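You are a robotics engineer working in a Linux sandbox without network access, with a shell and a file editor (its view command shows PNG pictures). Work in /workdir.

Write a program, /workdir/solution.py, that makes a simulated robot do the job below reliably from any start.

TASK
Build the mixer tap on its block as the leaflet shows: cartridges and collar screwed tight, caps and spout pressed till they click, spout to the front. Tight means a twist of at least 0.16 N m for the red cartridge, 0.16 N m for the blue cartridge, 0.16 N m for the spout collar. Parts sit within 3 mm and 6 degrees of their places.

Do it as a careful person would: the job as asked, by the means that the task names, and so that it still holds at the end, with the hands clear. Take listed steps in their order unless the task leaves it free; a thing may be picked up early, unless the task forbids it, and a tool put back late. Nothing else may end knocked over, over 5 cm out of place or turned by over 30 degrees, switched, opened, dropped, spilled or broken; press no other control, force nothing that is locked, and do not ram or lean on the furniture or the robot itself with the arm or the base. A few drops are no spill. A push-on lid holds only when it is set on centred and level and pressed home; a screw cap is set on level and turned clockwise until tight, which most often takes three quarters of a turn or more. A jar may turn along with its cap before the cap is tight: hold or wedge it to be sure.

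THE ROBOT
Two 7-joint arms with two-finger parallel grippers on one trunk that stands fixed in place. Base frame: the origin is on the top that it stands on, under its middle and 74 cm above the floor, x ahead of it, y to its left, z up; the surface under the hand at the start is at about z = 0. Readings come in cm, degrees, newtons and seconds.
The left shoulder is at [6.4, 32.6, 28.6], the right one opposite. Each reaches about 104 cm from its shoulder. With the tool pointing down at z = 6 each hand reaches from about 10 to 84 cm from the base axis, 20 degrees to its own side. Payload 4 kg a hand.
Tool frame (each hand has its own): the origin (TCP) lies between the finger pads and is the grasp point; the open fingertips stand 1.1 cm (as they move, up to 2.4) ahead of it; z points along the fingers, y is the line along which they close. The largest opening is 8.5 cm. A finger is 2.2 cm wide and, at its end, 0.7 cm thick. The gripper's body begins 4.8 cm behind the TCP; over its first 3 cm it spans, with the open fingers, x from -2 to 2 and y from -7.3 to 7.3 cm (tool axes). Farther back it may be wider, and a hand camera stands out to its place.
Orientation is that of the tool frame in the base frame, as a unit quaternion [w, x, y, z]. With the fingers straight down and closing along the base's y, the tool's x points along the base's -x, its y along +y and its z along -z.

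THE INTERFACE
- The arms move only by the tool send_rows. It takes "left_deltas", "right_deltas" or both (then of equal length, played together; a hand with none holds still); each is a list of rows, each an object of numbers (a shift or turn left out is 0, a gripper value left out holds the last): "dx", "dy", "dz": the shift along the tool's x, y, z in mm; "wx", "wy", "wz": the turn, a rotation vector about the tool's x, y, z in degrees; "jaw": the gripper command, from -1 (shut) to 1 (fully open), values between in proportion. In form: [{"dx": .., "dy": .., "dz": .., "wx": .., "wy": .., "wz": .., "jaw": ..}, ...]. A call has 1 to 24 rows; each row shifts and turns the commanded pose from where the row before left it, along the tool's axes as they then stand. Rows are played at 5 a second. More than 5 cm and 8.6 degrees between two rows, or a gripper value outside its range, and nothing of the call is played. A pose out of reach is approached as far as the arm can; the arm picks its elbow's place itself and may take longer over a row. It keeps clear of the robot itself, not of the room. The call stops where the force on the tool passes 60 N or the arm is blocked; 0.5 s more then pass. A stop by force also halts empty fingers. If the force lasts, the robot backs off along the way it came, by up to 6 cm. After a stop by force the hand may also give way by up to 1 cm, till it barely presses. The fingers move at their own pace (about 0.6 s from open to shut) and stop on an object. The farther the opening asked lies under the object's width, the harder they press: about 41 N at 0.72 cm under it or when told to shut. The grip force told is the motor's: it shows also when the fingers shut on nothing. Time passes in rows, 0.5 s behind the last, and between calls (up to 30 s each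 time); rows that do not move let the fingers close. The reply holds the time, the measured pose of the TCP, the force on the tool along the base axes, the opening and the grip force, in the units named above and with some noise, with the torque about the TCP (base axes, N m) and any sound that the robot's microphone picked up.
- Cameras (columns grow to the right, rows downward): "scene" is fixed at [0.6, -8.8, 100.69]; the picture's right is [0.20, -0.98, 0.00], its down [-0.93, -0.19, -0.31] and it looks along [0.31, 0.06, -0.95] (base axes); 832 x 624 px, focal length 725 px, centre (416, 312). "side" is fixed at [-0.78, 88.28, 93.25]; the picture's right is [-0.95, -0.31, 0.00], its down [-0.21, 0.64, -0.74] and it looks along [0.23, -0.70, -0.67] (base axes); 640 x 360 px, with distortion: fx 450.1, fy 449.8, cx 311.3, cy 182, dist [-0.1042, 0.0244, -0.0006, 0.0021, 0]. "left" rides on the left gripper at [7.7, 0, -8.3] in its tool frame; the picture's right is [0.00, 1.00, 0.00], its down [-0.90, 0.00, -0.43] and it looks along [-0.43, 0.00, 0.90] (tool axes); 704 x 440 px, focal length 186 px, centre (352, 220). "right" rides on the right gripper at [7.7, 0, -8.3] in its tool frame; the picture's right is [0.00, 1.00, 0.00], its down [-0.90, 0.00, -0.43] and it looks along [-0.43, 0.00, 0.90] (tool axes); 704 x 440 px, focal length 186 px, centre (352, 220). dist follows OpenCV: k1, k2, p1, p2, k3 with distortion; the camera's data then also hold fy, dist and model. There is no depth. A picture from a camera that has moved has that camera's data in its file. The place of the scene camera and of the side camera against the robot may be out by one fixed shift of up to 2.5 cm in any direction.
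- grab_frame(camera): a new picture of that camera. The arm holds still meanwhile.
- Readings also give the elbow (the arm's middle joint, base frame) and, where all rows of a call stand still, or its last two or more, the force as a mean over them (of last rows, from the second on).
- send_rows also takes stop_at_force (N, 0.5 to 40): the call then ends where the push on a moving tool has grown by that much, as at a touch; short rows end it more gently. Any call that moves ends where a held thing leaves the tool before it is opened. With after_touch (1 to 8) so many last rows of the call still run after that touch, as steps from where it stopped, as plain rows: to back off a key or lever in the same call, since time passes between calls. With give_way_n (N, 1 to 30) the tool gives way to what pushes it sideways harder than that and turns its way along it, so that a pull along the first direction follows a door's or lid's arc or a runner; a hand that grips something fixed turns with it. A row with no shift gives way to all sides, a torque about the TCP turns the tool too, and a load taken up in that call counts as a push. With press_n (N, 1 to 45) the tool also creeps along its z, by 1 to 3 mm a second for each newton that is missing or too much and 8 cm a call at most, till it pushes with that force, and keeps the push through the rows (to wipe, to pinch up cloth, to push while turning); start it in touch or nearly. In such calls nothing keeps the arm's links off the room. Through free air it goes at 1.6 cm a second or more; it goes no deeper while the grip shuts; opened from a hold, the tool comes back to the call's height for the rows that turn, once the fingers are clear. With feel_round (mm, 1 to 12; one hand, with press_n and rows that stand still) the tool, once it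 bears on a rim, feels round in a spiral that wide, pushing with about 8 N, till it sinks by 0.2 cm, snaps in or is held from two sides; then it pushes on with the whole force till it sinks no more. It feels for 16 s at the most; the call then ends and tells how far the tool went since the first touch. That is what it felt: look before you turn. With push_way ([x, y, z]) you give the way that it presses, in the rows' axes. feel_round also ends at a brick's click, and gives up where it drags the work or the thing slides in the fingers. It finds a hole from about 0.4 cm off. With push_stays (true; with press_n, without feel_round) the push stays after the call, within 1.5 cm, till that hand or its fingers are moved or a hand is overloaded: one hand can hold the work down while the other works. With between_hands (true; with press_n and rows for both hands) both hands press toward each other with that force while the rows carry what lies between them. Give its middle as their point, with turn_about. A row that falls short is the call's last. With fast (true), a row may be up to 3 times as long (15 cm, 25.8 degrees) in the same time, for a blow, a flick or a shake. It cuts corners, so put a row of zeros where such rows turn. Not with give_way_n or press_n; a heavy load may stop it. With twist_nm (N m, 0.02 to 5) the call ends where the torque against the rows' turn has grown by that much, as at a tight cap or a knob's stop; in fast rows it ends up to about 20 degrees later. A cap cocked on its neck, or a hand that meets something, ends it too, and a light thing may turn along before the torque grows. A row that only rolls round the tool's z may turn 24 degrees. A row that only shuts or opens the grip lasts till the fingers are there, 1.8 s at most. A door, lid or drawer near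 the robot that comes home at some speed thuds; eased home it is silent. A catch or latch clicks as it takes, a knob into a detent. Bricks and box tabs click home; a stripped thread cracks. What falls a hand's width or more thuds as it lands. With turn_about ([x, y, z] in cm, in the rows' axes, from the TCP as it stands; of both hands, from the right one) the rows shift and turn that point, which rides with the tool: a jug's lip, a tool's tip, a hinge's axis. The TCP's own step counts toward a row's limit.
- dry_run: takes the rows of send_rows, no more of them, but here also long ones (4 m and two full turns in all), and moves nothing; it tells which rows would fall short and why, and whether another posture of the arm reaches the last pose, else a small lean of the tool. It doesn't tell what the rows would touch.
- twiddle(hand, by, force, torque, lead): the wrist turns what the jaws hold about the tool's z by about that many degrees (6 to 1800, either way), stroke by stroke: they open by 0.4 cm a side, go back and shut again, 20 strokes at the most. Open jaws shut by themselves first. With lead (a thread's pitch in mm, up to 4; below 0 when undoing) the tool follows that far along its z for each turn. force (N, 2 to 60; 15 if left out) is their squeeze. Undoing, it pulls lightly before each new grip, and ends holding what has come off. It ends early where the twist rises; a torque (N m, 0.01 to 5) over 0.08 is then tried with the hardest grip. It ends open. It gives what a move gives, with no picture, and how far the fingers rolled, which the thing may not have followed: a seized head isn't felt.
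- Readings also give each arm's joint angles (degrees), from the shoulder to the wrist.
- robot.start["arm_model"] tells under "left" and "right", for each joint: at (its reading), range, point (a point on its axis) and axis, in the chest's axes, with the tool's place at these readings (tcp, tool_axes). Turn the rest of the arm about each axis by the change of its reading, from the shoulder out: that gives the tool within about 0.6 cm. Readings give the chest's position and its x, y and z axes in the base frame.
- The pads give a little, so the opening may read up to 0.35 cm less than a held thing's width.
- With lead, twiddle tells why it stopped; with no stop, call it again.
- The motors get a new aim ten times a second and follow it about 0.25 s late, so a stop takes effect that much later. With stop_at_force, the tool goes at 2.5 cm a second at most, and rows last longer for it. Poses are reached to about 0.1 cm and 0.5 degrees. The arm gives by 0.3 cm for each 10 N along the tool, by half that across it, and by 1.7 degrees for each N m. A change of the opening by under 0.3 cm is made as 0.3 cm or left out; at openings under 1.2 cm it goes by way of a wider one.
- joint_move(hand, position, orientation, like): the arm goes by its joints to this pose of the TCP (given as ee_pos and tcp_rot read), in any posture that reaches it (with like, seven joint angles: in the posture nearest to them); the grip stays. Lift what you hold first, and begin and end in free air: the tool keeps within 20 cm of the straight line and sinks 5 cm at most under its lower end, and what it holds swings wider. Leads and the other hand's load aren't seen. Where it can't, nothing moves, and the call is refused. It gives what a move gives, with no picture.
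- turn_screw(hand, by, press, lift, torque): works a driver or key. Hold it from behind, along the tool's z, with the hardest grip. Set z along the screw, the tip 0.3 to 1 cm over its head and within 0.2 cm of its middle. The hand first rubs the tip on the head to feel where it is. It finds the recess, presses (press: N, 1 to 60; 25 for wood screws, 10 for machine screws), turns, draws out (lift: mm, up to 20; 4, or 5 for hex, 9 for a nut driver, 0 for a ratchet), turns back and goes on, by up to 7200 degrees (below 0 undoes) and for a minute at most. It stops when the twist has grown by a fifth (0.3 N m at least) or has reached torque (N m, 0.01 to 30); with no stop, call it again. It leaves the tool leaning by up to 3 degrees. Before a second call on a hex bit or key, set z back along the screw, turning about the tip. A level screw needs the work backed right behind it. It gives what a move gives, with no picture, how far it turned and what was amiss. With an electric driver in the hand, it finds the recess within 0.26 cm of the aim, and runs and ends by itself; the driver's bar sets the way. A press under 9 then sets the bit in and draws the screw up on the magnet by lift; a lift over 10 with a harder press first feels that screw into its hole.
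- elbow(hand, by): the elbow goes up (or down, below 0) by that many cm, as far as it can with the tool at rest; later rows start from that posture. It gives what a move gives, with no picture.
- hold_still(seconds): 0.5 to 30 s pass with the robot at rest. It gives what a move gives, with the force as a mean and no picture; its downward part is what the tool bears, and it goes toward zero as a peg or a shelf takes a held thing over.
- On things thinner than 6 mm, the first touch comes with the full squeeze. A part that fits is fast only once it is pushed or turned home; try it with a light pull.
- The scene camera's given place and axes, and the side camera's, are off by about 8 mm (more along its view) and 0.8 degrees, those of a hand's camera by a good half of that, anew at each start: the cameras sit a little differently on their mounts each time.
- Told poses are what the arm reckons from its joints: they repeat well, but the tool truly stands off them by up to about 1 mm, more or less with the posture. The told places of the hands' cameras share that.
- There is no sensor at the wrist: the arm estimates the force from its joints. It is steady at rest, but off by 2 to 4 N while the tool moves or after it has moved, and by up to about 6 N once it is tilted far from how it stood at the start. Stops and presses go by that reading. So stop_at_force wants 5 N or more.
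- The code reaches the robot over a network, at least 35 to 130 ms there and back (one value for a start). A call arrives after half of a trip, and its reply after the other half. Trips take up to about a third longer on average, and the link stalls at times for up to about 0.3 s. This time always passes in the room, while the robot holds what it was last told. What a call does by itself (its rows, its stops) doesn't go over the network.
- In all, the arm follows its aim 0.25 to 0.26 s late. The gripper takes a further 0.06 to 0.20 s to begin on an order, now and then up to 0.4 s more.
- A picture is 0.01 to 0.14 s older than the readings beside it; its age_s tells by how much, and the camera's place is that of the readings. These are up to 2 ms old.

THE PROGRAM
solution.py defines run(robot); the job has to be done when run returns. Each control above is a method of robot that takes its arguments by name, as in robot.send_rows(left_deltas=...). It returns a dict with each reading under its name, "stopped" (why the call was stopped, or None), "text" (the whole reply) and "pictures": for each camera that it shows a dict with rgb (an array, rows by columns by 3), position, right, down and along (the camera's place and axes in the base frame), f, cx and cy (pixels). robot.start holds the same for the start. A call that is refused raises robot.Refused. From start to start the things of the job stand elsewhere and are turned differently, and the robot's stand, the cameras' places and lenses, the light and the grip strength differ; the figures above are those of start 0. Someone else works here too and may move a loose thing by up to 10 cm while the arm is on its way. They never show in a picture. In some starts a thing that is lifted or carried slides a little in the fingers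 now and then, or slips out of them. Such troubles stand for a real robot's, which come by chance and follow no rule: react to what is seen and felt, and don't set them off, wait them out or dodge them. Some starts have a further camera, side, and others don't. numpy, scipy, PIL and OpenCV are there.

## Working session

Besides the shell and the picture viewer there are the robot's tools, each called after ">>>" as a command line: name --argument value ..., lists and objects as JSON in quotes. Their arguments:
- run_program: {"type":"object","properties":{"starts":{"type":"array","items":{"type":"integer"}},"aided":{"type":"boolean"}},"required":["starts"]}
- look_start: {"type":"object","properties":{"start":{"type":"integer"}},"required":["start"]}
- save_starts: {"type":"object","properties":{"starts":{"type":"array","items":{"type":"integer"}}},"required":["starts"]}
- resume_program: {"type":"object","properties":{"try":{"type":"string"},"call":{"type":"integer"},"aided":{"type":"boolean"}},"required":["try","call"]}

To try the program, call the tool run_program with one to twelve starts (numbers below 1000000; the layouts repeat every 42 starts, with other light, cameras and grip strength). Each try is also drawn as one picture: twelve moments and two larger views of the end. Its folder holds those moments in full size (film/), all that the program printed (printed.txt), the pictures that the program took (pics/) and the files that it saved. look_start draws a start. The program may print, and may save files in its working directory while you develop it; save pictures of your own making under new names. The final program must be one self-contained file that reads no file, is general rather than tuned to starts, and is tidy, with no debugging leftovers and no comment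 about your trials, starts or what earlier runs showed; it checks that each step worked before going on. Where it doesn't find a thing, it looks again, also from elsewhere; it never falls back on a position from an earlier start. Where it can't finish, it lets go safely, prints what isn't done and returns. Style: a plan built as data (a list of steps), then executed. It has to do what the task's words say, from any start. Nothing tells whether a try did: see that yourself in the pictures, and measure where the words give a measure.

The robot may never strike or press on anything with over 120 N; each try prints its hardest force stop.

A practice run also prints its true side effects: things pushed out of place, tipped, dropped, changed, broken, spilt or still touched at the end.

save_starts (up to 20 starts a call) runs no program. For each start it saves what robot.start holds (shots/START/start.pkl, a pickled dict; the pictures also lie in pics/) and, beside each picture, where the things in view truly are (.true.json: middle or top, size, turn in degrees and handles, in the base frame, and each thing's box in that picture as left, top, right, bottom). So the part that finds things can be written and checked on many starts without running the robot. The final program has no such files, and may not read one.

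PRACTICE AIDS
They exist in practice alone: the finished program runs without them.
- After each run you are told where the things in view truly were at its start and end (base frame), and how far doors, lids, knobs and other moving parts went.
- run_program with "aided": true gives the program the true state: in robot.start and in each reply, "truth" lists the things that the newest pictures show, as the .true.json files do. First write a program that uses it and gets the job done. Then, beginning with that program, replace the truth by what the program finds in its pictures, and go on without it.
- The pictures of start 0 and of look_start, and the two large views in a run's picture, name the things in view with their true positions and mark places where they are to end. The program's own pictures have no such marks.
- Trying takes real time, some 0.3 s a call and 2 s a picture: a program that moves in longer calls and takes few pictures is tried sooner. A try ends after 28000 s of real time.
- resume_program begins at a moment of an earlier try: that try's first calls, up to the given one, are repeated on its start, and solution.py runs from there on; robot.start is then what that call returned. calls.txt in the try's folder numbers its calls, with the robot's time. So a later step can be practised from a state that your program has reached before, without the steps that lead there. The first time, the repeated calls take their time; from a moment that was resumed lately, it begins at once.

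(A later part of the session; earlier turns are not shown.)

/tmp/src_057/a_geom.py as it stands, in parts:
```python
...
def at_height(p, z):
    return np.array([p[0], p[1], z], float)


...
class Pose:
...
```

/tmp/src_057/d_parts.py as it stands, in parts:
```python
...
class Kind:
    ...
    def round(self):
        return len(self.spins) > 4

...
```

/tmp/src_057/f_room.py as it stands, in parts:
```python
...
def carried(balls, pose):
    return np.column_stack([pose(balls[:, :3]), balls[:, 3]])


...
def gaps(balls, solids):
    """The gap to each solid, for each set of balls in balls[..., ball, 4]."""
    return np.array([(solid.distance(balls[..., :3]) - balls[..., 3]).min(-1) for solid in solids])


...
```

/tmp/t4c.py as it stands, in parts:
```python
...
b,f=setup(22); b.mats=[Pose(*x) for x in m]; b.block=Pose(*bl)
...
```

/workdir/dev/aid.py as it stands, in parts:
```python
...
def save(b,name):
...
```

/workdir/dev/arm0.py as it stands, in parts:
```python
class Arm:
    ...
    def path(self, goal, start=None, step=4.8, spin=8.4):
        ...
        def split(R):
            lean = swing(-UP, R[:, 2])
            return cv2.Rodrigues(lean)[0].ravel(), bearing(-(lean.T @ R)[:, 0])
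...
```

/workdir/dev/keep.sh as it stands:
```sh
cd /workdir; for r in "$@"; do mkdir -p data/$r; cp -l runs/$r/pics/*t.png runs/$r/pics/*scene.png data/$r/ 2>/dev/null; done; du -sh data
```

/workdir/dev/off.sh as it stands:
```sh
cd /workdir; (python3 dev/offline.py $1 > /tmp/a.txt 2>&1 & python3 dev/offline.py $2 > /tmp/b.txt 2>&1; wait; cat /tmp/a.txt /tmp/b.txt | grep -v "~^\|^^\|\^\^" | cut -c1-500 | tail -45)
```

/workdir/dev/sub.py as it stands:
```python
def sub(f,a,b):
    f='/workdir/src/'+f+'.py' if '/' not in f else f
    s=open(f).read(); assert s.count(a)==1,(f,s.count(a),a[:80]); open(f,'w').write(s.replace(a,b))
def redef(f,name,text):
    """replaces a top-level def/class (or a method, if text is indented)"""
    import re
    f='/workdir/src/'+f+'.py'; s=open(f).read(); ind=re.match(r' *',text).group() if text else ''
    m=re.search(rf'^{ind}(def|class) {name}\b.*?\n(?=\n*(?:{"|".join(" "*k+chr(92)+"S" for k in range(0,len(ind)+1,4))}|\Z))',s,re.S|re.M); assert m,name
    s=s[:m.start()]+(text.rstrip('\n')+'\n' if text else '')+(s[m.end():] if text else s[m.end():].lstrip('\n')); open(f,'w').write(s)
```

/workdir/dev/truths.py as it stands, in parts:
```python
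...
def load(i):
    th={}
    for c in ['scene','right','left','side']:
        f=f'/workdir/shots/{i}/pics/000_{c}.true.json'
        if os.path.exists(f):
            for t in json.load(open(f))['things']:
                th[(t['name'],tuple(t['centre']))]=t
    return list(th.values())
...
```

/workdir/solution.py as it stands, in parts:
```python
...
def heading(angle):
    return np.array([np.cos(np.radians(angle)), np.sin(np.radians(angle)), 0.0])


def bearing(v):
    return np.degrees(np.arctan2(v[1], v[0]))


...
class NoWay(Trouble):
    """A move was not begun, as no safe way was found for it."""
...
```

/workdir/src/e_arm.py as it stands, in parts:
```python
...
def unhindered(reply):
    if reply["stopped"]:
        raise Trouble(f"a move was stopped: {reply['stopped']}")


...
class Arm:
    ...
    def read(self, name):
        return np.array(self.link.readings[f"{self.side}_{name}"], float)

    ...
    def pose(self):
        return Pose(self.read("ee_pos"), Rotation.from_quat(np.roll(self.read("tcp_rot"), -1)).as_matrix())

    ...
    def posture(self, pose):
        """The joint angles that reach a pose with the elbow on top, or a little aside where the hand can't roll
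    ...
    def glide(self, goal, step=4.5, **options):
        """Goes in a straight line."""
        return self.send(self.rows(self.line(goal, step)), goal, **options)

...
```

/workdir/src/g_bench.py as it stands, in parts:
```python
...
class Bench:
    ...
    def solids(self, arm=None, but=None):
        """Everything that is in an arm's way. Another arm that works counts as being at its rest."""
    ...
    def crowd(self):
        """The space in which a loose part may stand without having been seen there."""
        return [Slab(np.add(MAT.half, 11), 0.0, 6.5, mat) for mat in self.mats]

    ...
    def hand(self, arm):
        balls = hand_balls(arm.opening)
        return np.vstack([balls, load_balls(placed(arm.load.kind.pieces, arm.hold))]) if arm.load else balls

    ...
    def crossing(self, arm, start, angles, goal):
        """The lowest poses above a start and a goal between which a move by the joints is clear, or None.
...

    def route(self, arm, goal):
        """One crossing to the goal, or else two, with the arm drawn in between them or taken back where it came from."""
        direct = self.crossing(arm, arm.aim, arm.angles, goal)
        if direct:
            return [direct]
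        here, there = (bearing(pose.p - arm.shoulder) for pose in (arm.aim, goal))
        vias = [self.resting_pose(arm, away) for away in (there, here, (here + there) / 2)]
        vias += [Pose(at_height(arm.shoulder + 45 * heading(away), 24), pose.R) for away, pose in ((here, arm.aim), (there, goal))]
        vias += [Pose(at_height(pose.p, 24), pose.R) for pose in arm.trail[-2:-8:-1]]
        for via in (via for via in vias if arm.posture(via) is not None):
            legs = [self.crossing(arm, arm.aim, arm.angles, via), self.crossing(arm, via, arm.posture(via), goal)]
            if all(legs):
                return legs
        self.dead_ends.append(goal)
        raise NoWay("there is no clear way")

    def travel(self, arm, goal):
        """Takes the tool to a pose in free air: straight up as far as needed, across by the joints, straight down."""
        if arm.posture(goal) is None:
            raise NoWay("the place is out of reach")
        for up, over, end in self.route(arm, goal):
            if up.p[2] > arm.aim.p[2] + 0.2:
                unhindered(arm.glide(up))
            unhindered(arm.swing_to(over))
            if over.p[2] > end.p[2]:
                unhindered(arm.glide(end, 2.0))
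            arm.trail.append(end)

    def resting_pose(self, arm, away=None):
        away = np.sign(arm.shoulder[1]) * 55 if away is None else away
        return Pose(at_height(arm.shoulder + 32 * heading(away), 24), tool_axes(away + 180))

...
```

View /tmp/v.png

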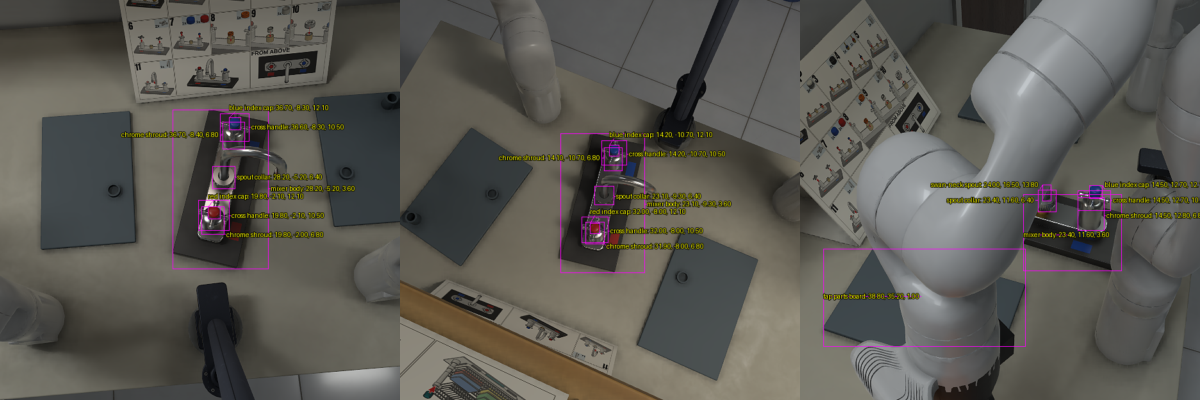

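```bash
cd /workdir && python3 - <<'E'
exec(open('dev/sub.py').read())
sub('g_bench','''        vias += [Pose(at_height(pose.p, 24), pose.R) for pose in arm.trail[-2:-8:-1]]
''','''        vias += [pose for pose in arm.trail[-2:-8:-1] if gaps(carried(self.hand(arm), pose), self.solids(arm) + self.crowd()).min() > 1]
''')
sub('g_bench','''                unhindered(arm.glide(end, 2.0))
            arm.trail.append(end)
''','''                unhindered(arm.glide(end, 2.0))
            arm.trail.append(over)
''')
E
(timeout 100 python3 -W ignore /tmp/t4c.py > /tmp/c.txt 2>&1; tail -n 3 /tmp/c.txt | cut -c1-400); timeout 200 sh dev/off.sh "12" "17"; python3 dev/tidy.py; diff -r /tmp/src_057 src | cut -c1-190
```

```text
at [-19.   6.  14.] [-132.   22.    0.  116.   -0.   43. -132.]
  noway left [-19.   6.  14.] [24. 59. 24.] [(-7.1, 9, [0.0, 0.0, 12.0], '3/33'), (-8.2, 9, [0.0, 0.0, 12.0], '3/33'), (-7.4, 9, [0.0, 0.0, 12.0], '3/33')]
rest there is no clear way
12 | 2 | 57s | 569 | fil* sea* han* cap cap bus* | FAIL spout/spout: es not find its way in [array([ 46., -37.,  10.])]
17 | 2 | 31s | 508 | cap bus* | FAIL spout/spout: es not find its way in [array([ 39., -47.,  10.])]
undefined set()
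long lines 26 165
diff -r /tmp/src_057/c_station.py src/c_station.py
84,91c84,93
<     """The pose of the leaflet's foot, by the steps in brightness at the board's lower edge and sides."""
<     rim = np.array([[0, y, 0] for y in np.arange(-19, 20, 2)] + [[x, y, 0] for x in np.arange(1, 11) for y in (-21, 21)], float)
<     inward = np.where(rim[:, :1] > 0, -np.sign(rim) * Y, X)
<     inner, outer = ((rim + side * 0.4 * inward) @ turn(Y, -57).T + 0.3 * UP for side in (1, -1))
<     foot = station @ offset(19)
<     for xs, ys, yaws in ((np.arange(-4, 4, 0.3), [0], np.arange(-6, 6, 0.6)), ([-0.3, 0, 0.3], np.arange(-8, 8, 0.25), [-0.4, 0, 0.4])):
<         options = [foot @ level((x, y), yaw) for x, y, yaw in itertools.product(xs, ys, yaws)]
<         a, b = (np.array([pose(points) for pose in options]) for points in (inner, outer))
---
>     """The pose of the leaflet's foot, by the steps in brightness at the board's edges and round its black panel."""
>     edges = [((0, -19), (0, 19), X), ((1, 21), (10, 21), -Y), ((1, -21), (10, -21), Y),
>              ((2.9, -6.5), (2.9, -17.5), -X), ((7.9, -6.5), (7.9, -17.5), X), ((3.5, -5.6), (7.3, -5.6), Y), ((3.5, -18.2), (7.3, -18.2), -Y)]
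>     rim = [(at_height(point, 0), lighter) for a, b, lighter in edges for point in np.linspace(a, b, 2 + int(norm(np.subtract(a, b)) / 1.5))]
>     light, dark = (np.array([point + side * lighter for point, lighter in rim]) @ turn(Y, -57).T + 0.3 * UP for side in (0.4, -0.4))
>     moves = np.array(list(itertools.product(np.linspace(-4, 4, 21), np.linspace(-8, 8, 25), np.linspace(-10, 10, 15))))
>     foot = station @ offset(18)
>     for scale in (1, 0.2):
>         options = [foot @ level((x, y), yaw) for x, y, yaw in scale * moves]
>         a, b = (np.array([pose(points) for pose in options]) for points in (light, dark))
diff -r /tmp/src_057/e_arm.py src/e_arm.py
50c50
<         self.aim = self.pose
---
>         self.aim, self.trail = self.pose, []
diff -r /tmp/src_057/g_bench.py src/g_bench.py
32c32
<         return Slab((32, norm(self.mats[0].p - self.mats[1].p) / 2 + 27), -1.0, 20.0, middle_of(self.mats))
---
>         return Slab((36, norm(self.mats[0].p - self.mats[1].p) / 2 + 27), -1.0, 20.0, middle_of(self.mats) @ offset(-4))
59a60,63
>     def doubt(self, part):
>         part.merit = 0.0
>         self.misses.append(replace(part))
> 
90c94
<         """One crossing to the goal, or else two, with the arm drawn in between them."""
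---
>         """One crossing to the goal, or else two, with the arm drawn in between them or taken back where it came from."""
96a101
>         vias += [pose for pose in arm.trail[-2:-8:-1] if gaps(carried(self.hand(arm), pose), self.solids(arm) + self.crowd()).min() > 1]
113a119
>             arm.trail.append(over)
diff -r /tmp/src_057/g_stock.py src/g_stock.py
125a126,130
> def view_leaflet(bench):
>     station = middle_of(bench.mats)
>     return [view for y in (-11, 11) for view in bench.look_from(bench.by_distance(station(y * Y)), station([9, y, 26]), station([18, y, 0]))]
> 
> 
139c144
<     """Finds the mats exactly, then the spout, and then the other parts."""
---
>     """Finds the mats and the leaflet exactly, then the spout, and then the other parts."""
144c149
<     bench.leaflet = leaflet(find_leaflet(left + right, middle_of(bench.mats)), 21.6)
---
>     bench.leaflet = leaflet(find_leaflet(left + right + view_leaflet(bench), middle_of(bench.mats)), 21.6)
diff -r /tmp/src_057/i_handle.py src/i_handle.py
18,19c18
<         part.merit = 0.0
<         bench.misses.append(replace(part))
---
>         bench.doubt(part)
180a180
>     bench.doubt(part)
```

```bash
cd /workdir && cat >> /tmp/t4c.py <<'E'
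goal=b.resting_pose(arm)
for pose in arm.trail[:-10:-1]:
    G=gaps(carried(b.hand(arm),pose),b.solids(arm)+b.crowd())
    print(pose.p.round(0),arm.posture(pose).round(0),G.min().round(1),bool(b.crossing(arm,arm.aim,arm.angles,pose)),bool(b.crossing(arm,pose,arm.posture(pose),goal)))
for away in range(-150,60,20):
    pose=b.resting_pose(arm,away); q=arm.posture(pose)
    print(away,q is not None and (bool(b.crossing(arm,arm.aim,arm.angles,pose)),bool(b.crossing(arm,pose,q,goal))),end=' ')
E
timeout 100 python3 -W ignore /tmp/t4c.py 2>&1 | tail -n 11 | cut -c1-400
```

```text
rest there is no clear way
[-19.   6.  14.] [-132.   22.    0.  116.   -0.   43. -132.] 3.8 True False
[-19.  20.  14.] [-152.   12.    0.  131.   -0.   37. -152.] 10.8 True False
[ 2. 12. 14.] [-168.   15.   78.  141.  -23.   38. -152.] 2.5 False True
[-5. 11. 10.] [-118.   15.    0.  139.    0.   27. -118.] 2.4 False True
[-16.  12.   8.] [-136.   24.    0.  130.    0.   27. -116.] 4.0 True False
[-15.  12.  20.] [ 168.   15.   69.  121.  -18.   55. -153.] 5.5 False True
[24. 59. 24.] [ 55.   6.   0. 113.   0.  61.   0.] 14.7 False True
[26. 30. 14.] [ -7.   3.   0. 143.   0.  34. 153.] 2.7 False True
[25. 36. 14.] [  8.   3.   0. 143.   0.  34.  68.] 4.8 False True
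-150 (True, False) -130 (True, False) -110 (False, True) -90 (False, True) -70 (False, True) -50 (False, True) -30 (False, True) -10 (False, True) 10 (False, True) 30 (False, True) 50 (False, True) 
```

```bash
cd /workdir && python3 - <<'E'
s=open('src/g_bench.py').read()
a=s.index('    def route(self'); z=s.index('    def travel(self')
s=s[:a]+'''    def detours(self, arm, goal):
        """Stops on the way to a goal: none, or one with the arm drawn in, or those by which it has come."""
        yield []
        here, there = (bearing(pose.p - arm.shoulder) for pose in (arm.aim, goal))
        vias = [self.resting_pose(arm, away) for away in (there, here, (here + there) / 2)]
        vias += [Pose(at_height(arm.shoulder + 45 * heading(away), 24), pose.R) for away, pose in ((here, arm.aim), (there, goal))]
        yield from ([via] for via in vias if arm.posture(via) is not None)
        back = [pose for pose in arm.trail[-2:-6:-1] if gaps(carried(self.hand(arm), pose), self.solids(arm) + self.crowd()).min() > 1]
        yield from (back[:k + 1] for k in range(len(back)))

    def route(self, arm, goal):
        """The crossings that lead to a goal."""
        for stops in self.detours(arm, goal):
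            starts = [(arm.aim, arm.angles)] + [(stop, arm.posture(stop)) for stop in stops]
            legs = list(itertools.takewhile(bool, (self.crossing(arm, *start, end) for start, end in zip(starts, stops + [goal]))))
            if len(legs) == len(starts):
                return legs
        self.dead_ends.append(goal)
        raise NoWay("there is no clear way")

'''+s[z:]
open('src/g_bench.py','w').write(s)
E
(timeout 100 python3 -W ignore /tmp/t4c.py 2>&1 | grep -a "rest" | cut -c1-400); timeout 200 sh dev/off.sh "3" "17"; python3 dev/tidy.py; cat src/*.py > solution.py; python3 -c "import ast;ast.parse(open('solution.py').read())"
```

```text
rested
3 | 1 | 29s | 465 | car* sea* | FAIL spout/spout: es not find its way in [array([ 72., -50.,  10.])]
17 | 2 | 30s | 508 | cap bus* | FAIL spout/spout: es not find its way in [array([ 39., -47.,  10.])]
undefined set()
long lines 26 165
```

>>> run_program --starts '[348,353,354,356,357,400]'

```text
start 348: the program ran to its end; ended at 2005 s after 982 calls; force stops 0; side effects: none; picture: runs/058_start348/film.png
truly, at the start (base frame, cm): mixer body middle [25.9, 1.5, 3.6], turned -35.0 degrees; inlet filter middle [44.3, 33.3, 1.6], turned -90.0 degrees; valve seal middle [33.6, 38.6, 1.0], turned -43.0 degrees; chrome shroud middle [40.8, 20.9, 3.8], turned 122.0 degrees; cross handle middle [49.7, 16.1, 1.4], turned 3.0 degrees; inlet filter middle [25.5, -40.8, 1.0], turned 39.0 degrees; valve seal middle [20.3, -31.8, 1.5], turned -44.0 degrees; chrome shroud middle [30.1, -32.0, 3.8], turned -95.0 degrees; cross handle middle [37.3, -25.8, 1.9], turned 176.0 degrees; spout seal middle [24.2, 25.6, 1.5], turned 87.0 degrees; spout bush middle [50.3, 37.6, 1.3], turned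 11.0 degrees; red cartridge middle [34.9, 22.6, 4.0], turned 86.0 degrees; red index cap middle [28.3, 34.1, 1.7], turned 86.0 degrees; blue cartridge middle [31.3, -25.3, 4.0], turned 86.0 degrees; blue index cap middle [24.9, -35.2, 1.7], turned 82.0 degrees; spout collar middle [51.8, 30.2, 2.0], turned -146.0 degrees
truly, at the end (base frame, cm): mixer body middle [25.9, 1.5, 3.6], turned -35.0 degrees; inlet filter middle [18.6, 6.7, 4.6], turned -155.0 degrees; valve seal middle [33.2, -3.7, 5.7], turned -11.0 degrees; chrome shroud middle [33.3, -3.8, 6.8], turned 80.0 degrees; cross handle middle [33.3, -3.8, 10.5], turned 54.0 degrees; inlet filter middle [33.2, -3.8, 4.6], turned -65.0 degrees; chrome shroud middle [18.6, 6.7, 6.8], turned -21.0 degrees; cross handle middle [18.6, 6.7, 10.5], turned -124.0 degrees; spout seal middle [26.0, 1.4, 4.5], turned 47.0 degrees; spout bush middle [25.9, 1.4, 5.8], turned 82.0 degrees; red cartridge middle [18.6, 6.7, 9.3], turned 59.0 degrees; red index cap middle [18.6, 6.7, 12.1], turned 146.0 degrees; blue cartridge middle [33.3, -3.7, 9.3], turned 176.0 degrees; blue index cap middle [33.3, -3.7, 12.1], turned -154.0 degrees; spout collar middle [25.9, 1.5, 6.4], turned -102.0 degrees; swan-neck spout middle [23.1, -2.7, 13.8], turned -34.0 degrees
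valve seal (red socket): the valve seal does not go into the bore; trying again
red cartridge (red socket): the red cartridge has slid in the fingers; trying again
cross handle (blue socket): the fingers did not shut on the cross handle; trying again
red index cap (red socket): the red index cap has slid in the fingers; trying again
The tap is built.

start 353: the program ran to its end; ended at 1684 s after 840 calls; force stops 0; side effects: none; picture: runs/058_start353/film.png
truly, at the start (base frame, cm): mixer body middle [21.5, -8.7, 3.6], turned 77.0 degrees; inlet filter middle [36.5, 16.5, 1.6], turned 53.0 degrees; valve seal middle [20.1, 19.8, 0.5], turned -176.0 degrees; chrome shroud middle [34.7, 29.5, 3.8], turned -135.0 degrees; cross handle middle [44.6, 12.4, 1.9], turned 132.0 degrees; inlet filter middle [26.0, -39.3, 1.6], turned -172.0 degrees; valve seal middle [41.8, -34.8, 1.5], turned -70.0 degrees; chrome shroud middle [33.5, -39.3, 3.8], turned 76.0 degrees; cross handle middle [32.8, -30.9, 1.9], turned 50.0 degrees; spout seal middle [50.7, 29.9, 0.5], turned -12.0 degrees; spout bush middle [21.7, 31.6, 1.3], turned 152.0 degrees; red cartridge middle [32.0, 15.6, 4.0], turned 84.0 degrees; red index cap middle [25.3, 25.1, 1.7], turned 50.0 degrees; blue cartridge middle [25.6, -33.6, 4.0], turned 83.0 degrees; blue index cap middle [16.9, -43.6, 1.7], turned 83.0 degrees; spout collar middle [48.2, 22.0, 2.0], turned -82.0 degrees
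truly, at the end (base frame, cm): mixer body middle [21.4, -8.8, 3.6], turned 77.0 degrees; inlet filter middle [19.3, -17.5, 4.6], turned 6.0 degrees; valve seal middle [23.5, 0.0, 5.7], turned 174.0 degrees; chrome shroud middle [19.4, -17.6, 6.8], turned 161.0 degrees; cross handle middle [23.5, 0.0, 10.5], turned 77.0 degrees; inlet filter middle [23.4, 0.0, 4.6], turned -109.0 degrees; valve seal middle [19.5, -17.5, 5.7], turned -20.0 degrees; chrome shroud middle [23.5, 0.1, 6.8], turned 144.0 degrees; cross handle middle [19.4, -17.5, 10.5], turned 77.0 degrees; spout seal middle [21.5, -8.7, 4.5], turned 110.0 degrees; spout bush middle [21.5, -8.7, 5.8], turned 69.0 degrees; red cartridge middle [19.4, -17.5, 9.3], turned 119.0 degrees; red index cap middle [19.4, -17.5, 12.1], turned 16.0 degrees; blue cartridge middle [23.5, 0.0, 9.3], turned 159.0 degrees; blue index cap middle [23.5, 0.0, 12.1], turned 50.0 degrees; spout collar middle [21.4, -8.8, 6.4], turned -109.0 degrees
spout seal (spout socket): the spout seal does not go into the bore; trying again
The tap is built.

start 354: the program ran to its end; ended at 1596 s after 837 calls; force stops 0; side effects: none; picture: runs/058_start354/film.png
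truly, at the start (base frame, cm): mixer body middle [26.4, -16.8, 3.6], turned 14.0 degrees; inlet filter middle [35.6, 17.8, 1.6], turned -76.0 degrees; valve seal middle [30.0, 12.5, 1.5], turned 126.0 degrees; chrome shroud middle [38.7, 22.7, 3.8], turned 71.0 degrees; cross handle middle [38.4, 8.8, 1.9], turned -92.0 degrees; inlet filter middle [21.3, -45.2, 1.6], turned 22.0 degrees; valve seal middle [47.6, -34.9, 0.5], turned -60.0 degrees; chrome shroud middle [26.5, -51.4, 3.8], turned -89.0 degrees; cross handle middle [37.9, -38.1, 1.9], turned 65.0 degrees; spout seal middle [31.6, 24.3, 1.0], turned 36.0 degrees; spout bush middle [49.5, 10.2, 1.3], turned 79.0 degrees; red cartridge middle [30.4, 8.3, 4.0], turned 88.0 degrees; red index cap middle [23.3, 19.6, 1.7], turned 88.0 degrees; blue cartridge middle [26.8, -41.2, 2.5], turned 90.0 degrees; blue index cap middle [19.5, -48.9, 1.7], turned 101.0 degrees; spout collar middle [45.3, 17.8, 2.0], turned 88.0 degrees
truly, at the end (base frame, cm): mixer body middle [26.4, -16.8, 3.6], turned 14.0 degrees; inlet filter middle [35.2, -14.8, 4.6], turned -108.0 degrees; chrome shroud middle [17.7, -19.1, 6.8], turned 14.0 degrees; cross handle middle [17.7, -19.0, 10.5], turned -76.0 degrees; inlet filter middle [17.7, -19.0, 4.6], turned 117.0 degrees; valve seal middle [17.8, -19.0, 5.7], turned 129.0 degrees; chrome shroud middle [35.2, -14.6, 6.8], turned -15.0 degrees; cross handle middle [35.2, -14.7, 10.5], turned 104.0 degrees; spout seal middle [26.4, -16.9, 4.5], turned 110.0 degrees; spout bush middle [26.4, -16.9, 5.8], turned -127.0 degrees; red cartridge middle [17.7, -19.0, 9.3], turned -167.0 degrees; red index cap middle [17.7, -19.0, 12.1], turned 71.0 degrees; blue cartridge middle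 [35.2, -14.7, 9.3], turned 155.0 degrees; blue index cap middle [35.2, -14.7, 12.1], turned -55.0 degrees; spout collar middle [26.4, -16.8, 6.4], turned -172.0 degrees; swan-neck spout middle [27.5, -21.7, 13.8], turned 13.0 degrees
The tap is built.

start 356: the program ran to its end; ended at 1942 s after 979 calls; force stops 1, the hardest at 74 N; side effects: none; picture: runs/058_start356/film.png
truly, at the start (base frame, cm): mixer body middle [20.3, -13.9, 3.6], turned 173.0 degrees; inlet filter middle [34.1, 21.7, 1.6], turned 118.0 degrees; valve seal middle [36.7, 32.3, 1.0], turned 172.0 degrees; chrome shroud middle [28.9, 31.6, 3.8], turned 49.0 degrees; cross handle middle [41.4, 14.2, 1.9], turned 179.0 degrees; inlet filter middle [16.5, -32.9, 0.6], turned -86.0 degrees; valve seal middle [20.0, -26.3, 0.9], turned 177.0 degrees; chrome shroud middle [35.6, -29.1, 3.8], turned -53.0 degrees; cross handle middle [44.2, -30.2, 1.9], turned 53.0 degrees; spout seal middle [34.8, 11.7, 1.1], turned -9.0 degrees; spout bush middle [47.3, 10.7, 0.8], turned -110.0 degrees; red cartridge middle [30.5, 16.7, 4.0], turned 88.0 degrees; red index cap middle [23.2, 24.1, 1.7], turned -107.0 degrees; blue cartridge middle [28.7, -31.3, 4.0], turned 88.0 degrees; blue index cap middle [20.8, -42.0, 1.7], turned 88.0 degrees; spout collar middle [45.4, 26.1, 2.0], turned 88.0 degrees
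truly, at the end (base frame, cm): mixer body middle [20.3, -13.9, 3.6], turned 173.0 degrees; inlet filter middle [29.2, -14.9, 4.6], turned 64.0 degrees; chrome shroud middle [11.3, -12.9, 6.8], turned -28.0 degrees; cross handle middle [29.2, -15.0, 10.5], turned 175.0 degrees; inlet filter middle [11.3, -12.8, 4.6], turned 132.0 degrees; valve seal middle [11.3, -12.8, 5.7], turned 101.0 degrees; chrome shroud middle [29.3, -14.9, 6.8], turned -19.0 degrees; cross handle middle [11.3, -12.9, 10.5], turned 84.0 degrees; spout seal middle [20.3, -13.9, 4.5], turned 48.0 degrees; spout bush middle [20.3, -14.0, 5.8], turned -154.0 degrees; red cartridge middle [29.2, -15.0, 9.3], turned 141.0 degrees; red index cap middle [29.2, -15.0, 12.1], turned -142.0 degrees; blue cartridge middle [11.4, -12.9, 9.3], turned -169.0 degrees; blue index cap middle [11.4, -12.9, 12.1], turned 1.0 degrees; spout collar middle [20.3, -13.9, 6.4], turned 161.0 degrees; swan-neck spout middle [20.8, -9.0, 13.8], turned 175.0 degrees
valve seal (blue socket): the valve seal has slipped; trying again
blue index cap (blue socket): the blue index cap has slipped; trying again
blue index cap (blue socket): the blue index cap has slipped; trying again
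spout seal (spout socket): the spout seal has slipped; trying again
The tap is built.

start 357: the program ran to its end; ended at 1761 s after 891 calls; force stops 0; side effects: none; picture: runs/058_start357/film.png
truly, at the start (base frame, cm): mixer body middle [32.2, -3.3, 3.6], turned 164.0 degrees; inlet filter middle [28.9, 35.6, 0.6], turned 165.0 degrees; valve seal middle [44.2, 17.1, 1.5], turned -26.0 degrees; chrome shroud middle [34.4, 32.1, 3.8], turned 68.0 degrees; cross handle middle [36.8, 19.0, 1.9], turned -84.0 degrees; inlet filter middle [31.4, -36.0, 1.6], turned 154.0 degrees; valve seal middle [52.1, -37.1, 0.9], turned -84.0 degrees; chrome shroud middle [31.8, -49.0, 2.0], turned 177.0 degrees; cross handle middle [43.6, -28.1, 1.9], turned 87.0 degrees; spout seal middle [24.4, 15.5, 1.5], turned 68.0 degrees; spout bush middle [25.7, 23.5, 1.8], turned 37.0 degrees; red cartridge middle [29.0, 17.4, 4.0], turned 96.0 degrees; red index cap middle [20.4, 27.5, 1.7], turned 96.0 degrees; blue cartridge middle [33.4, -30.1, 4.0], turned 90.0 degrees; blue index cap middle [25.9, -41.1, 1.7], turned 90.0 degrees; spout collar middle [43.4, 27.9, 2.0], turned -137.0 degrees
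truly, at the end (base frame, cm): mixer body middle [32.2, -3.3, 3.6], turned 164.0 degrees; inlet filter middle [40.9, -5.7, 4.6], turned 24.0 degrees; valve seal middle [40.9, -5.7, 5.7], turned -55.0 degrees; chrome shroud middle [40.9, -5.8, 6.8], turned 23.0 degrees; cross handle middle [23.6, -0.8, 10.5], turned -109.0 degrees; inlet filter middle [23.6, -0.7, 4.6], turned -154.0 degrees; chrome shroud middle [23.6, -0.8, 6.8], turned 58.0 degrees; cross handle middle [40.9, -5.8, 10.5], turned 72.0 degrees; spout seal middle [32.2, -3.3, 4.5], turned 51.0 degrees; spout bush middle [32.2, -3.3, 5.8], turned 2.0 degrees; red cartridge middle [40.9, -5.8, 9.3], turned 150.0 degrees; red index cap middle [40.9, -5.8, 12.1], turned 58.0 degrees; blue cartridge middle [23.6, -0.8, 9.3], turned -145.0 degrees; blue index cap middle [23.6, -0.8, 12.1], turned -16.0 degrees; spout collar middle [32.2, -3.3, 6.4], turned -74.0 degrees; swan-neck spout middle [33.6, 1.6, 13.8], turned 165.0 degrees
inlet filter (red socket): the inlet filter is not where it was seen; trying again
The tap is built.

start 400: the program ran to its end; ended at 1819 s after 924 calls; force stops 0; side effects: none; picture: runs/058_start400/film.png
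truly, at the start (base frame, cm): mixer body middle [23.7, -7.0, 3.6], turned 169.0 degrees; inlet filter middle [34.1, 25.6, 1.6], turned -98.0 degrees; valve seal middle [36.4, 22.1, 1.5], turned -90.0 degrees; chrome shroud middle [15.2, 5.7, 2.0], turned 164.0 degrees; cross handle middle [35.8, 16.7, 1.9], turned -90.0 degrees; inlet filter middle [36.3, -38.7, 1.6], turned -43.0 degrees; valve seal middle [22.2, -33.2, 1.5], turned -109.0 degrees; chrome shroud middle [31.9, -42.4, 3.8], turned -85.0 degrees; cross handle middle [44.3, -25.9, 1.6], turned 94.0 degrees; spout seal middle [46.1, 14.2, 0.5], turned -69.0 degrees; spout bush middle [29.9, 20.5, 1.8], turned -84.0 degrees; red cartridge middle [26.6, 15.8, 4.0], turned 95.0 degrees; red index cap middle [16.8, 23.7, 1.7], turned -36.0 degrees; blue cartridge middle [31.0, -32.0, 4.0], turned 95.0 degrees; blue index cap middle [25.5, -42.1, 1.7], turned 47.0 degrees; spout collar middle [40.2, 27.1, 2.0], turned 95.0 degrees
truly, at the end (base frame, cm): mixer body middle [23.7, -7.0, 3.6], turned 169.0 degrees; inlet filter middle [14.9, -5.2, 4.6], turned -140.0 degrees; valve seal middle [14.9, -5.2, 5.7], turned -73.0 degrees; chrome shroud middle [14.9, -5.3, 6.8], turned -167.0 degrees; cross handle middle [14.9, -5.2, 10.5], turned -102.0 degrees; inlet filter middle [32.6, -8.9, 4.6], turned -7.0 degrees; valve seal middle [32.5, -8.9, 5.7], turned -90.0 degrees; chrome shroud middle [32.6, -8.7, 6.8], turned 17.0 degrees; cross handle middle [32.5, -8.8, 10.5], turned 168.0 degrees; spout seal middle [23.7, -7.1, 4.5], turned -107.0 degrees; spout bush middle [23.8, -7.1, 5.8], turned -115.0 degrees; red cartridge middle [32.6, -8.8, 9.3], turned 154.0 degrees; red index cap middle [32.6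, -8.8, 12.1], turned -66.0 degrees; blue cartridge middle [14.9, -5.3, 9.3], turned -46.0 degrees; blue index cap middle [14.9, -5.3, 12.1], turned -139.0 degrees; spout collar middle [23.7, -7.0, 6.4], turned 163.0 degrees
chrome shroud (red socket): the chrome shroud has slipped; trying again
blue index cap (blue socket): the blue index cap has slipped; trying again
The tap is built.
```

```bash
cd /workdir; cat src/*.py | cmp - solution.py && echo same; cp solution.py /tmp/tidy_058.py; sh dev/keep.sh 058_start356 058_start400 >/dev/null; cat runs/058_start356/printed.txt | cut -c1-200; awk 'NF>4' runs/058_start356/calls.txt | head -20; python3 - <<'E'
from PIL import Image
im=Image.new('RGB',(1200,800))
for k,r in enumerate(('348','353','354','356','357','400')):
    im.paste(Image.open(f'/workdir/runs/058_start{r}/film.png').crop((120,600,520,1000)),(400*(k%3),400*(k//3)))
im.save('/tmp/v.png')
E
```

```text
same
valve seal (blue socket): the valve seal has slipped; trying again
blue index cap (blue socket): the blue index cap has slipped; trying again
blue index cap (blue socket): the blue index cap has slipped; trying again
spout seal (spout socket): the spout seal has slipped; trying again
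The tap is built.
```

View /tmp/v.png

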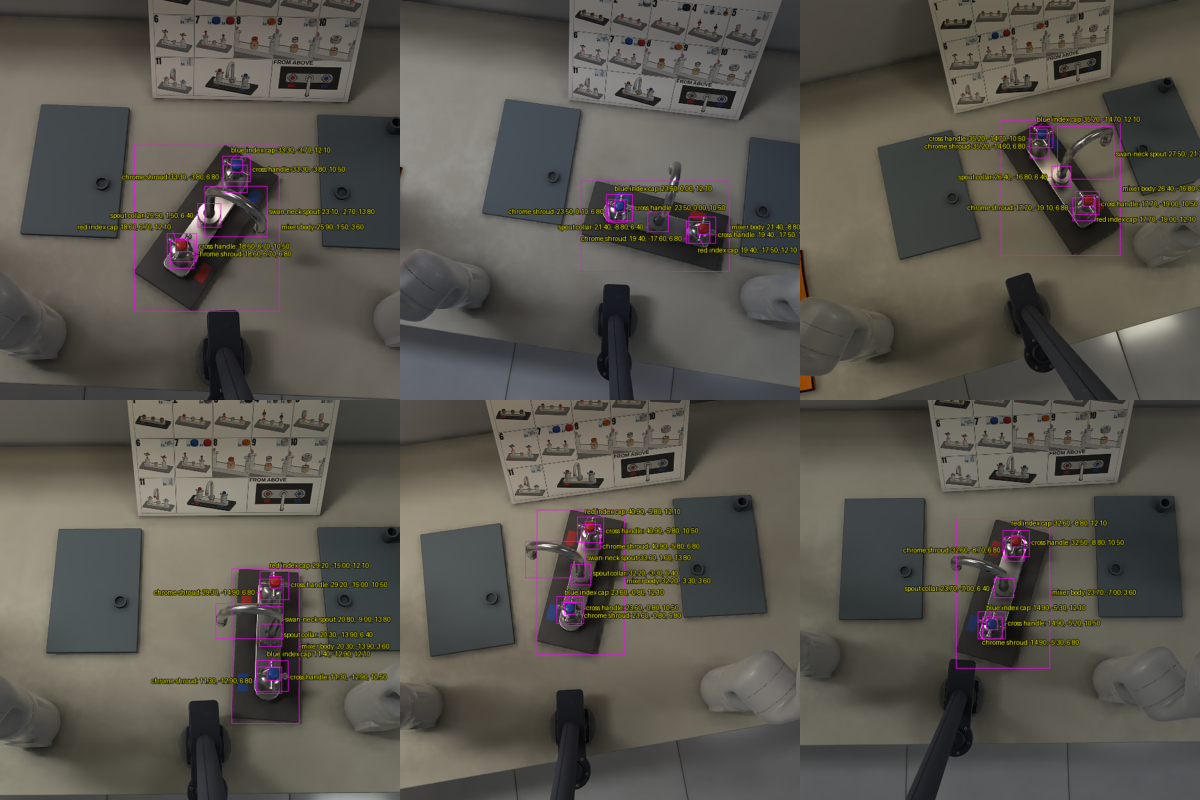

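```bash
cd /workdir && sed -n 60,282p src/j_fit.py
```

```text
               if found[k + count - 1][0] - found[k][0] < 10 * count - 5]
    return [spin for _, spin, _ in min(strokes, key=lambda stroke: abs(stroke[0][0] + stroke[-1][0]) - 400 * len(stroke), default=[])]


def check_hold(arm, view):
    """Sees that the part still sits between the fingers as it was taken."""
    kind, pose, (x, y, _) = arm.load.kind, view.tool @ arm.hold, view.tool.R.T
    places, shifts = pose.p - np.outer(np.arange(0, min(kind.height, 3.5), 0.25), UP), np.outer(np.arange(-1.2, 1.21, 0.04), x)
    scores = scan(kind.pieces, [view], places, np.tile(pose.R, (len(places), 1, 1)), shifts, spacing=0.15)
    scores[0, norm(shifts) < 0.25] *= 1.5
    slid, cell = np.unravel_index(scores.argmax(), scores.shape)
    found = refine(kind.pieces, Pose(places[slid] + shifts[cell], pose.R), [view], [[*0.15 * x, 0, 0, 0], [*0.03 * y, 0, 0, 0], [0, 0, 0, *y]])
    if slid or norm(found.p - pose.p) > 0.27 or agreement(kind.pieces, found, [view]) < 0.13:
        raise Trouble(f"the {kind.name} has slid in the fingers")


def check_swing(bench, arm, over):
    """Learns how far the spout has swung between the fingers. Its foot is a mirror, so it is viewed against several backgrounds."""
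    def fit(angle):
        return sum(agreement([FOOT], view.tool @ holds[angle], [view], spacing=0.08) for view in views) - abs(angle) / 100

    for _ in range(4):
        views = []
        for tool in (over @ offset(x, y) @ arm.hold.inverse() for x, y in ((-0.3, 2.5), (-6, 0), (-1.3, -2.5))):
            if arm.posture(tool) is not None and hand_gaps([tool], bench.hand(arm), bench.solids(arm))[0] > 0.3:
                unhindered(arm.glide(tool, 1.5))
                views.append(arm.look())
        holds = {angle: Pose(PADS, turn(Y, angle)) @ arm.hold.shifted(-PADS) for angle in np.linspace(-12, 12, 121)}
        swung = max(holds, key=fit)
        arm.hold = holds[swung]
        unhindered(arm.glide(over @ arm.hold.inverse(), 1.5))
        if abs(swung) < 1.5:
            return
    raise Trouble("the spout does not hold still in the fingers")


def check_socket(bench, arm, step, view):
    """Follows the block, which may have crept under the work on it or been moved."""
    fitted = [piece for part in bench.parts if part.fitted for piece in part.pieces]
    screens = placed(arm.load.kind.pieces, view.tool @ arm.hold) + placed(BODY[1:2], arm.block) + fitted
    block = refine(MARKS, arm.block, [view], (0.2, 0.2, 0, 0, 0, 0.3), screens)
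    if agreement(MARKS, block, [view], screens) < 0.25 or norm(block.p - arm.block.p) > 0.35:
        bench.follow_block(arm)
        return False
    rim = offset(*arm.block(SOCKETS[step.socket]))
    if not near(fitted, rim.p + 0.2 * UP, 0.4):
        found = refine([RINGS[step.socket]], rim, [view], (0.2, 0.2, 0, 0, 0, 0), screens, spacing=0.1)
        arm.block = arm.block.shifted(0.5 * (found.p - rim.p))
    return True


def line_up(bench, arm, step, above=0.5):
    """Brings the part to just over its place, and returns the turns that suit it."""
    for _ in range(3):
        spins = seats(bench, arm, step, arm.hold)
        if not spins:
            break
        bench.go(arm, step.place(arm, spins[0], step.enter + 3) @ arm.hold.inverse())
        view = arm.look()
        if step.kind is not SPOUT:
            check_hold(arm, view)
        if check_socket(bench, arm, step, view):
            unhindered(arm.home_in(step.place(arm, spins[0], step.enter + above) @ arm.hold.inverse()))
            return spins
    raise Trouble(f"the {step.part} can't be brought over its place")


def leave(arm, step, spin):
    let_go(arm, step.place(arm, spin, step.home), fitted=True)


def press_top(arm, step, forces, enough=None, tips=1.2):
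    """Presses on the fitted part with the fingertips, harder each time till that is enough; tells whether the part is down."""
    def excess():
        return arm.pose.p[2] - tip_reach(tips) - step.top

    arm.jaws(tips)
    over = at_height(arm.block(SOCKETS[step.socket]), step.top + tip_reach(tips) + step.rests - step.home + 1.5)
    arm.home_in(Pose(over, swing(arm.aim.axis, -UP) @ arm.aim.R))
    arm.feel_down(excess() + 0.4, 0.25)
    for force in forces if excess() > -0.3 else ():
        arm.press(force)
        if enough() if enough else excess() < 0.08:
            break
    down = -0.3 < excess() < 0.2
    if arm.opening > tips + 0.4:
        arm.jaws(arm.opening + 0.8)
    arm.rise(4)
    return down


def lies_in_bore(bench, arm, step):
    """Whether the step's part shows at its depth in the socket. The look also pins the socket down."""
    rim = arm.block(SOCKETS[step.socket])
    views = [view for side in (-2.4, 2.4) for view in bench.look_from([arm], rim + side * arm.block.R[:, 1] + 11 * UP, rim, (0, -15, -30))]
    ring = refine([RINGS[step.socket]], offset(*rim), views, (0.2, 0.2, 0.1, 0, 0, 0), spacing=0.1)
    screens, arm.block = placed([RINGS[step.socket]], ring), arm.block.shifted(0.8 * at_height(ring.p - rim, 0))
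    pose = refine(step.kind.pieces, ring.shifted((step.home - rim[2]) * UP), views, (0.1, 0.1, 0.05, 0, 0, 0), screens, (2, 1.5, 1))
    coloured = step.kind.paint in HUES
    return paint_score(step.kind, pose, views, screens) > 0 if coloured else agreement(step.kind.pieces, pose, views, screens) > 0.27


def settles(bench, arm, step):
    """Whether the step's part lies in the bore, if need be after a tap on the mouth."""
    if lies_in_bore(bench, arm, step):
        return True
    hold = straight_hold(step.kind)
    for spin in seats(bench, arm, step, hold)[:1]:
        bench.go(arm, step.place(arm, spin, step.enter + 3) @ hold.inverse())
        press_top(arm, step, FORCES[:2], tips=step.kind.width - 1.3)
    return lies_in_bore(bench, arm, step)


def enters(arm, step, spin):
    """Lowers the part into the mouth bit by bit and keeps it centred; tells whether it gets there without bearing on the rim."""
    forces = []
    for z in (step.enter + 0.28, *np.linspace(step.enter + 0.12, max(step.deepest(arm.hold), step.enter - 0.27), 6)):
        goal = step.place(arm, spin, z) @ arm.hold.inverse()
        unhindered(arm.glide(Pose(at_height(arm.aim.p + 0.5 * (goal.p - arm.pose.p), goal.p[2]), goal.R)))
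        forces.append(arm.read("contact_force")[2])
        if forces[-1] > max(forces[:3]) + 1.6:
            return False
    return True


def drop_in(bench, arm, step):
    """Starts the part in the bore and lets it sink. It would cock if let go on the rim, so one that stays up is lifted off again."""
    spin, part = line_up(bench, arm, step)[0], arm.load
    if not enters(arm, step, spin):
        raise Trouble(f"the {step.part} does not go into the bore")
    arm.jaws(step.kind.width + 0.8)
    arm.shut_on(step.kind)
    if arm.gripping:
        raise Trouble(f"the {step.part} has stayed on the rim")
    leave(arm, step, spin)
    if not settles(bench, arm, step):
        bench.parts.remove(part)
        raise (Trouble if turns_up(bench, step.kind, part.pose.p, SURE) else Lost)(f"the {step.part} does not lie in its socket")


def press_on(bench, arm, step):
    spin = line_up(bench, arm, step)[0]
    lower_to(arm, step.rests - 0.05, 0.35)
    leave(arm, step, spin)
    if not press_top(arm, step, FORCES):
        raise Lost(f"the {step.part} does not go home")


def click_on(bench, arm, step):
    spin, clicked = line_up(bench, arm, step)[0], arm.link.listen()
    lower_to(arm, step.home, step.rests - step.home + 0.3)
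    if not clicked():
        arm.press(FORCES[1])
    leave(arm, step, spin)
    if not clicked():
        press_top(arm, step, FORCES[2:], clicked)
    if not clicked():
        raise Lost(f"the {step.part} has not clicked")


def press_arch(arm, spout, enough):
    """Presses on the top of the spout's arch with shut fingers, toward its socket so that the stem does not jam there."""
    crown = spout([BEND, 0, SPOUT.height])
    over = Pose(crown + (tip_reach(0) + 1.5) * UP, swing(arm.aim.axis, -UP) @ arm.aim.R)
    arm.rise(over.p[2] - arm.pose.p[2])
    arm.jaws(0)
    arm.home_in(over, 0.1)
    for force in FORCES[1:] if arm.feel_down(3.5) else ():
        arm.press(force, way=unit(spout(-6 * UP) - crown))
        if enough():
            break
    if arm.opening > 0.8:
        arm.jaws(SPOUT.width + 0.8)
    arm.rise(4)
    arm.jaws(NARROW)


def plug_in(bench, arm, step):
    """Seeks the mouth by light touches, and pushes the stem home: in the fingers as far as they hold it, then from above."""
    def stands():
        return clicked() or abs(foot(arm) - step.rests) < 0.6

    clicked = arm.link.listen()
    for aside in ((0, 0), (0.15, 0), (-0.15, 0), (0, 0.15), (0, -0.15), (0.3, 0), (-0.3, 0)):
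        spin = line_up(bench, arm, step, 3)[0]
        check_swing(bench, arm, step.place(arm, spin, step.enter + 3))
        arm.home_in(step.place(arm, spin, step.enter + 0.5) @ offset(*aside) @ arm.hold.inverse())
        arm.feel_down(foot(arm) - step.home + 1)
        for options in ({}, {}, {"feel_round": 4}):
            if step.rests < foot(arm) < step.enter - 0.45 and not stands():
                arm.press(15, **options)
        if stands():
            break
        arm.hold = arm.hold @ offset(0, 0, min(step.enter - foot(arm), 0))
        arm.rise(step.enter + 3 - foot(arm))
    else:
        raise Trouble("the spout's stem does not find its way in")
    arm.home_in(step.place(arm, spin, foot(arm)) @ arm.hold.inverse(), 0.08)
    for force in FORCES[1:3]:
        if not clicked():
            arm.press(force)
    leave(arm, step, spin)
    if not clicked():
        press_arch(arm, step.place(arm, spin, step.rests + 0.5), clicked)
    if not clicked():
        raise Lost("the spout has not clicked")


def screw_on(bench, arm, step):
    """Turns the part down stroke by stroke, till a fresh grip too finds it tight."""
    spins = line_up(bench, arm, step)
    lower_to(arm, step.home, step.rests - step.home + 0.2)
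    start, stroke, tight = arm.aim, 10 * (len(spins) - 1), 0
    for _ in range(2200 // stroke):
        reply = arm.finish(arm.link.call("twiddle", hand=arm.side, by=stroke, torque=TIGHT, lead=LEAD))
        tight = tight + 1 if "torque asked" in reply["text"] else 0
        arm.roll(wrap(bearing(arm.aim.R[:, 0]) - bearing(start.R[:, 0]) + 90) - 90)
        arm.glide(Pose(at_height(start.p, arm.aim.p[2]), start.R))
        if tight == 2:
            break
    leave(arm, step, 0)
    if tight < 2 or not press_top(arm, step, FORCES[:1]):
        raise Lost(f"the {step.part} does not screw down")
```

```bash
cd /workdir && python3 - <<'E'
import json,glob,os
run='runs/058_start400/'
al=sorted(glob.glob(run+'pics/*.png'),key=lambda f:int(os.path.basename(f).split('_')[0]))
calls=[l.split() for l in open(run+'calls.txt')]
g=[c for c in calls if c[3]=='grab_frame']; al=al[-len(g):]; P=dict(zip((c[0] for c in g),al))
last=max(int(c[0]) for c in calls if c[3]=='twiddle' and float(c[1])<1000)
o=[]
for p,c in zip(calls[last-1:last+110],calls[last:last+111]):
    if c[0] in P: f=P[c[0]]; o.append('%s(%d,%d,%d)'%(os.path.basename(f)[:5].replace('_',''),*json.load(open(f[:-3]+'json'))['position']))
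    else: o.append(c[3][0]+('%.1f'%(float(c[1])-float(p[1])) if c[3][0]=='s' else ''))
print(' '.join(o))
E
```

```text
s0.7 s0.8 s0.8 s1.5 s1.2 s1.3 s1.9 s0.8 s0.8 s0.8 s0.7 s2.6 s1.1 s1.8 s1.1 s1.1 j s1.2 410r(24,-43,16) j 412r(33,-39,23) j 414r(27,-31,16) s5.5 j s1.2 s1.2 420r(36,-38,17) s3.4 s1.7 s1.6 s1.1 j s0.9 s2.0 s1.2 j 430r(43,-18,21) j 432r(29,-18,22) j 434r(29,-33,21) s0.9 j s1.2 438r(43,-33,21) j 440r(35,-34,18) j 442r(42,-26,18) j 444r(33,-21,18) j s0.8 s1.1 449r(43,-26,18) s3.4 s1.7 s1.7 s1.3 j s0.8 456r(38,-3,28) s1.7 s5.3 s2.8 s1.1 s1.4 s1.2 s1.2 s0.8 s2.4 s1.3 s1.7 s1.2 s1.1 j j j j 475l(4,5,20) j 477l(11,0,18) j 479l(16,8,18) j 481l(17,12,21) j 483l(3,12,21) s1.7 j s1.4 487l(3,-1,28) j 489l(17,-1,21) j 491l(8,4,18) j 493l(17,0,18) j 495l(20,8,20) j 498l(12,-4,16) j 500l(18,16,18) j j j j s1.6 s1.1
```

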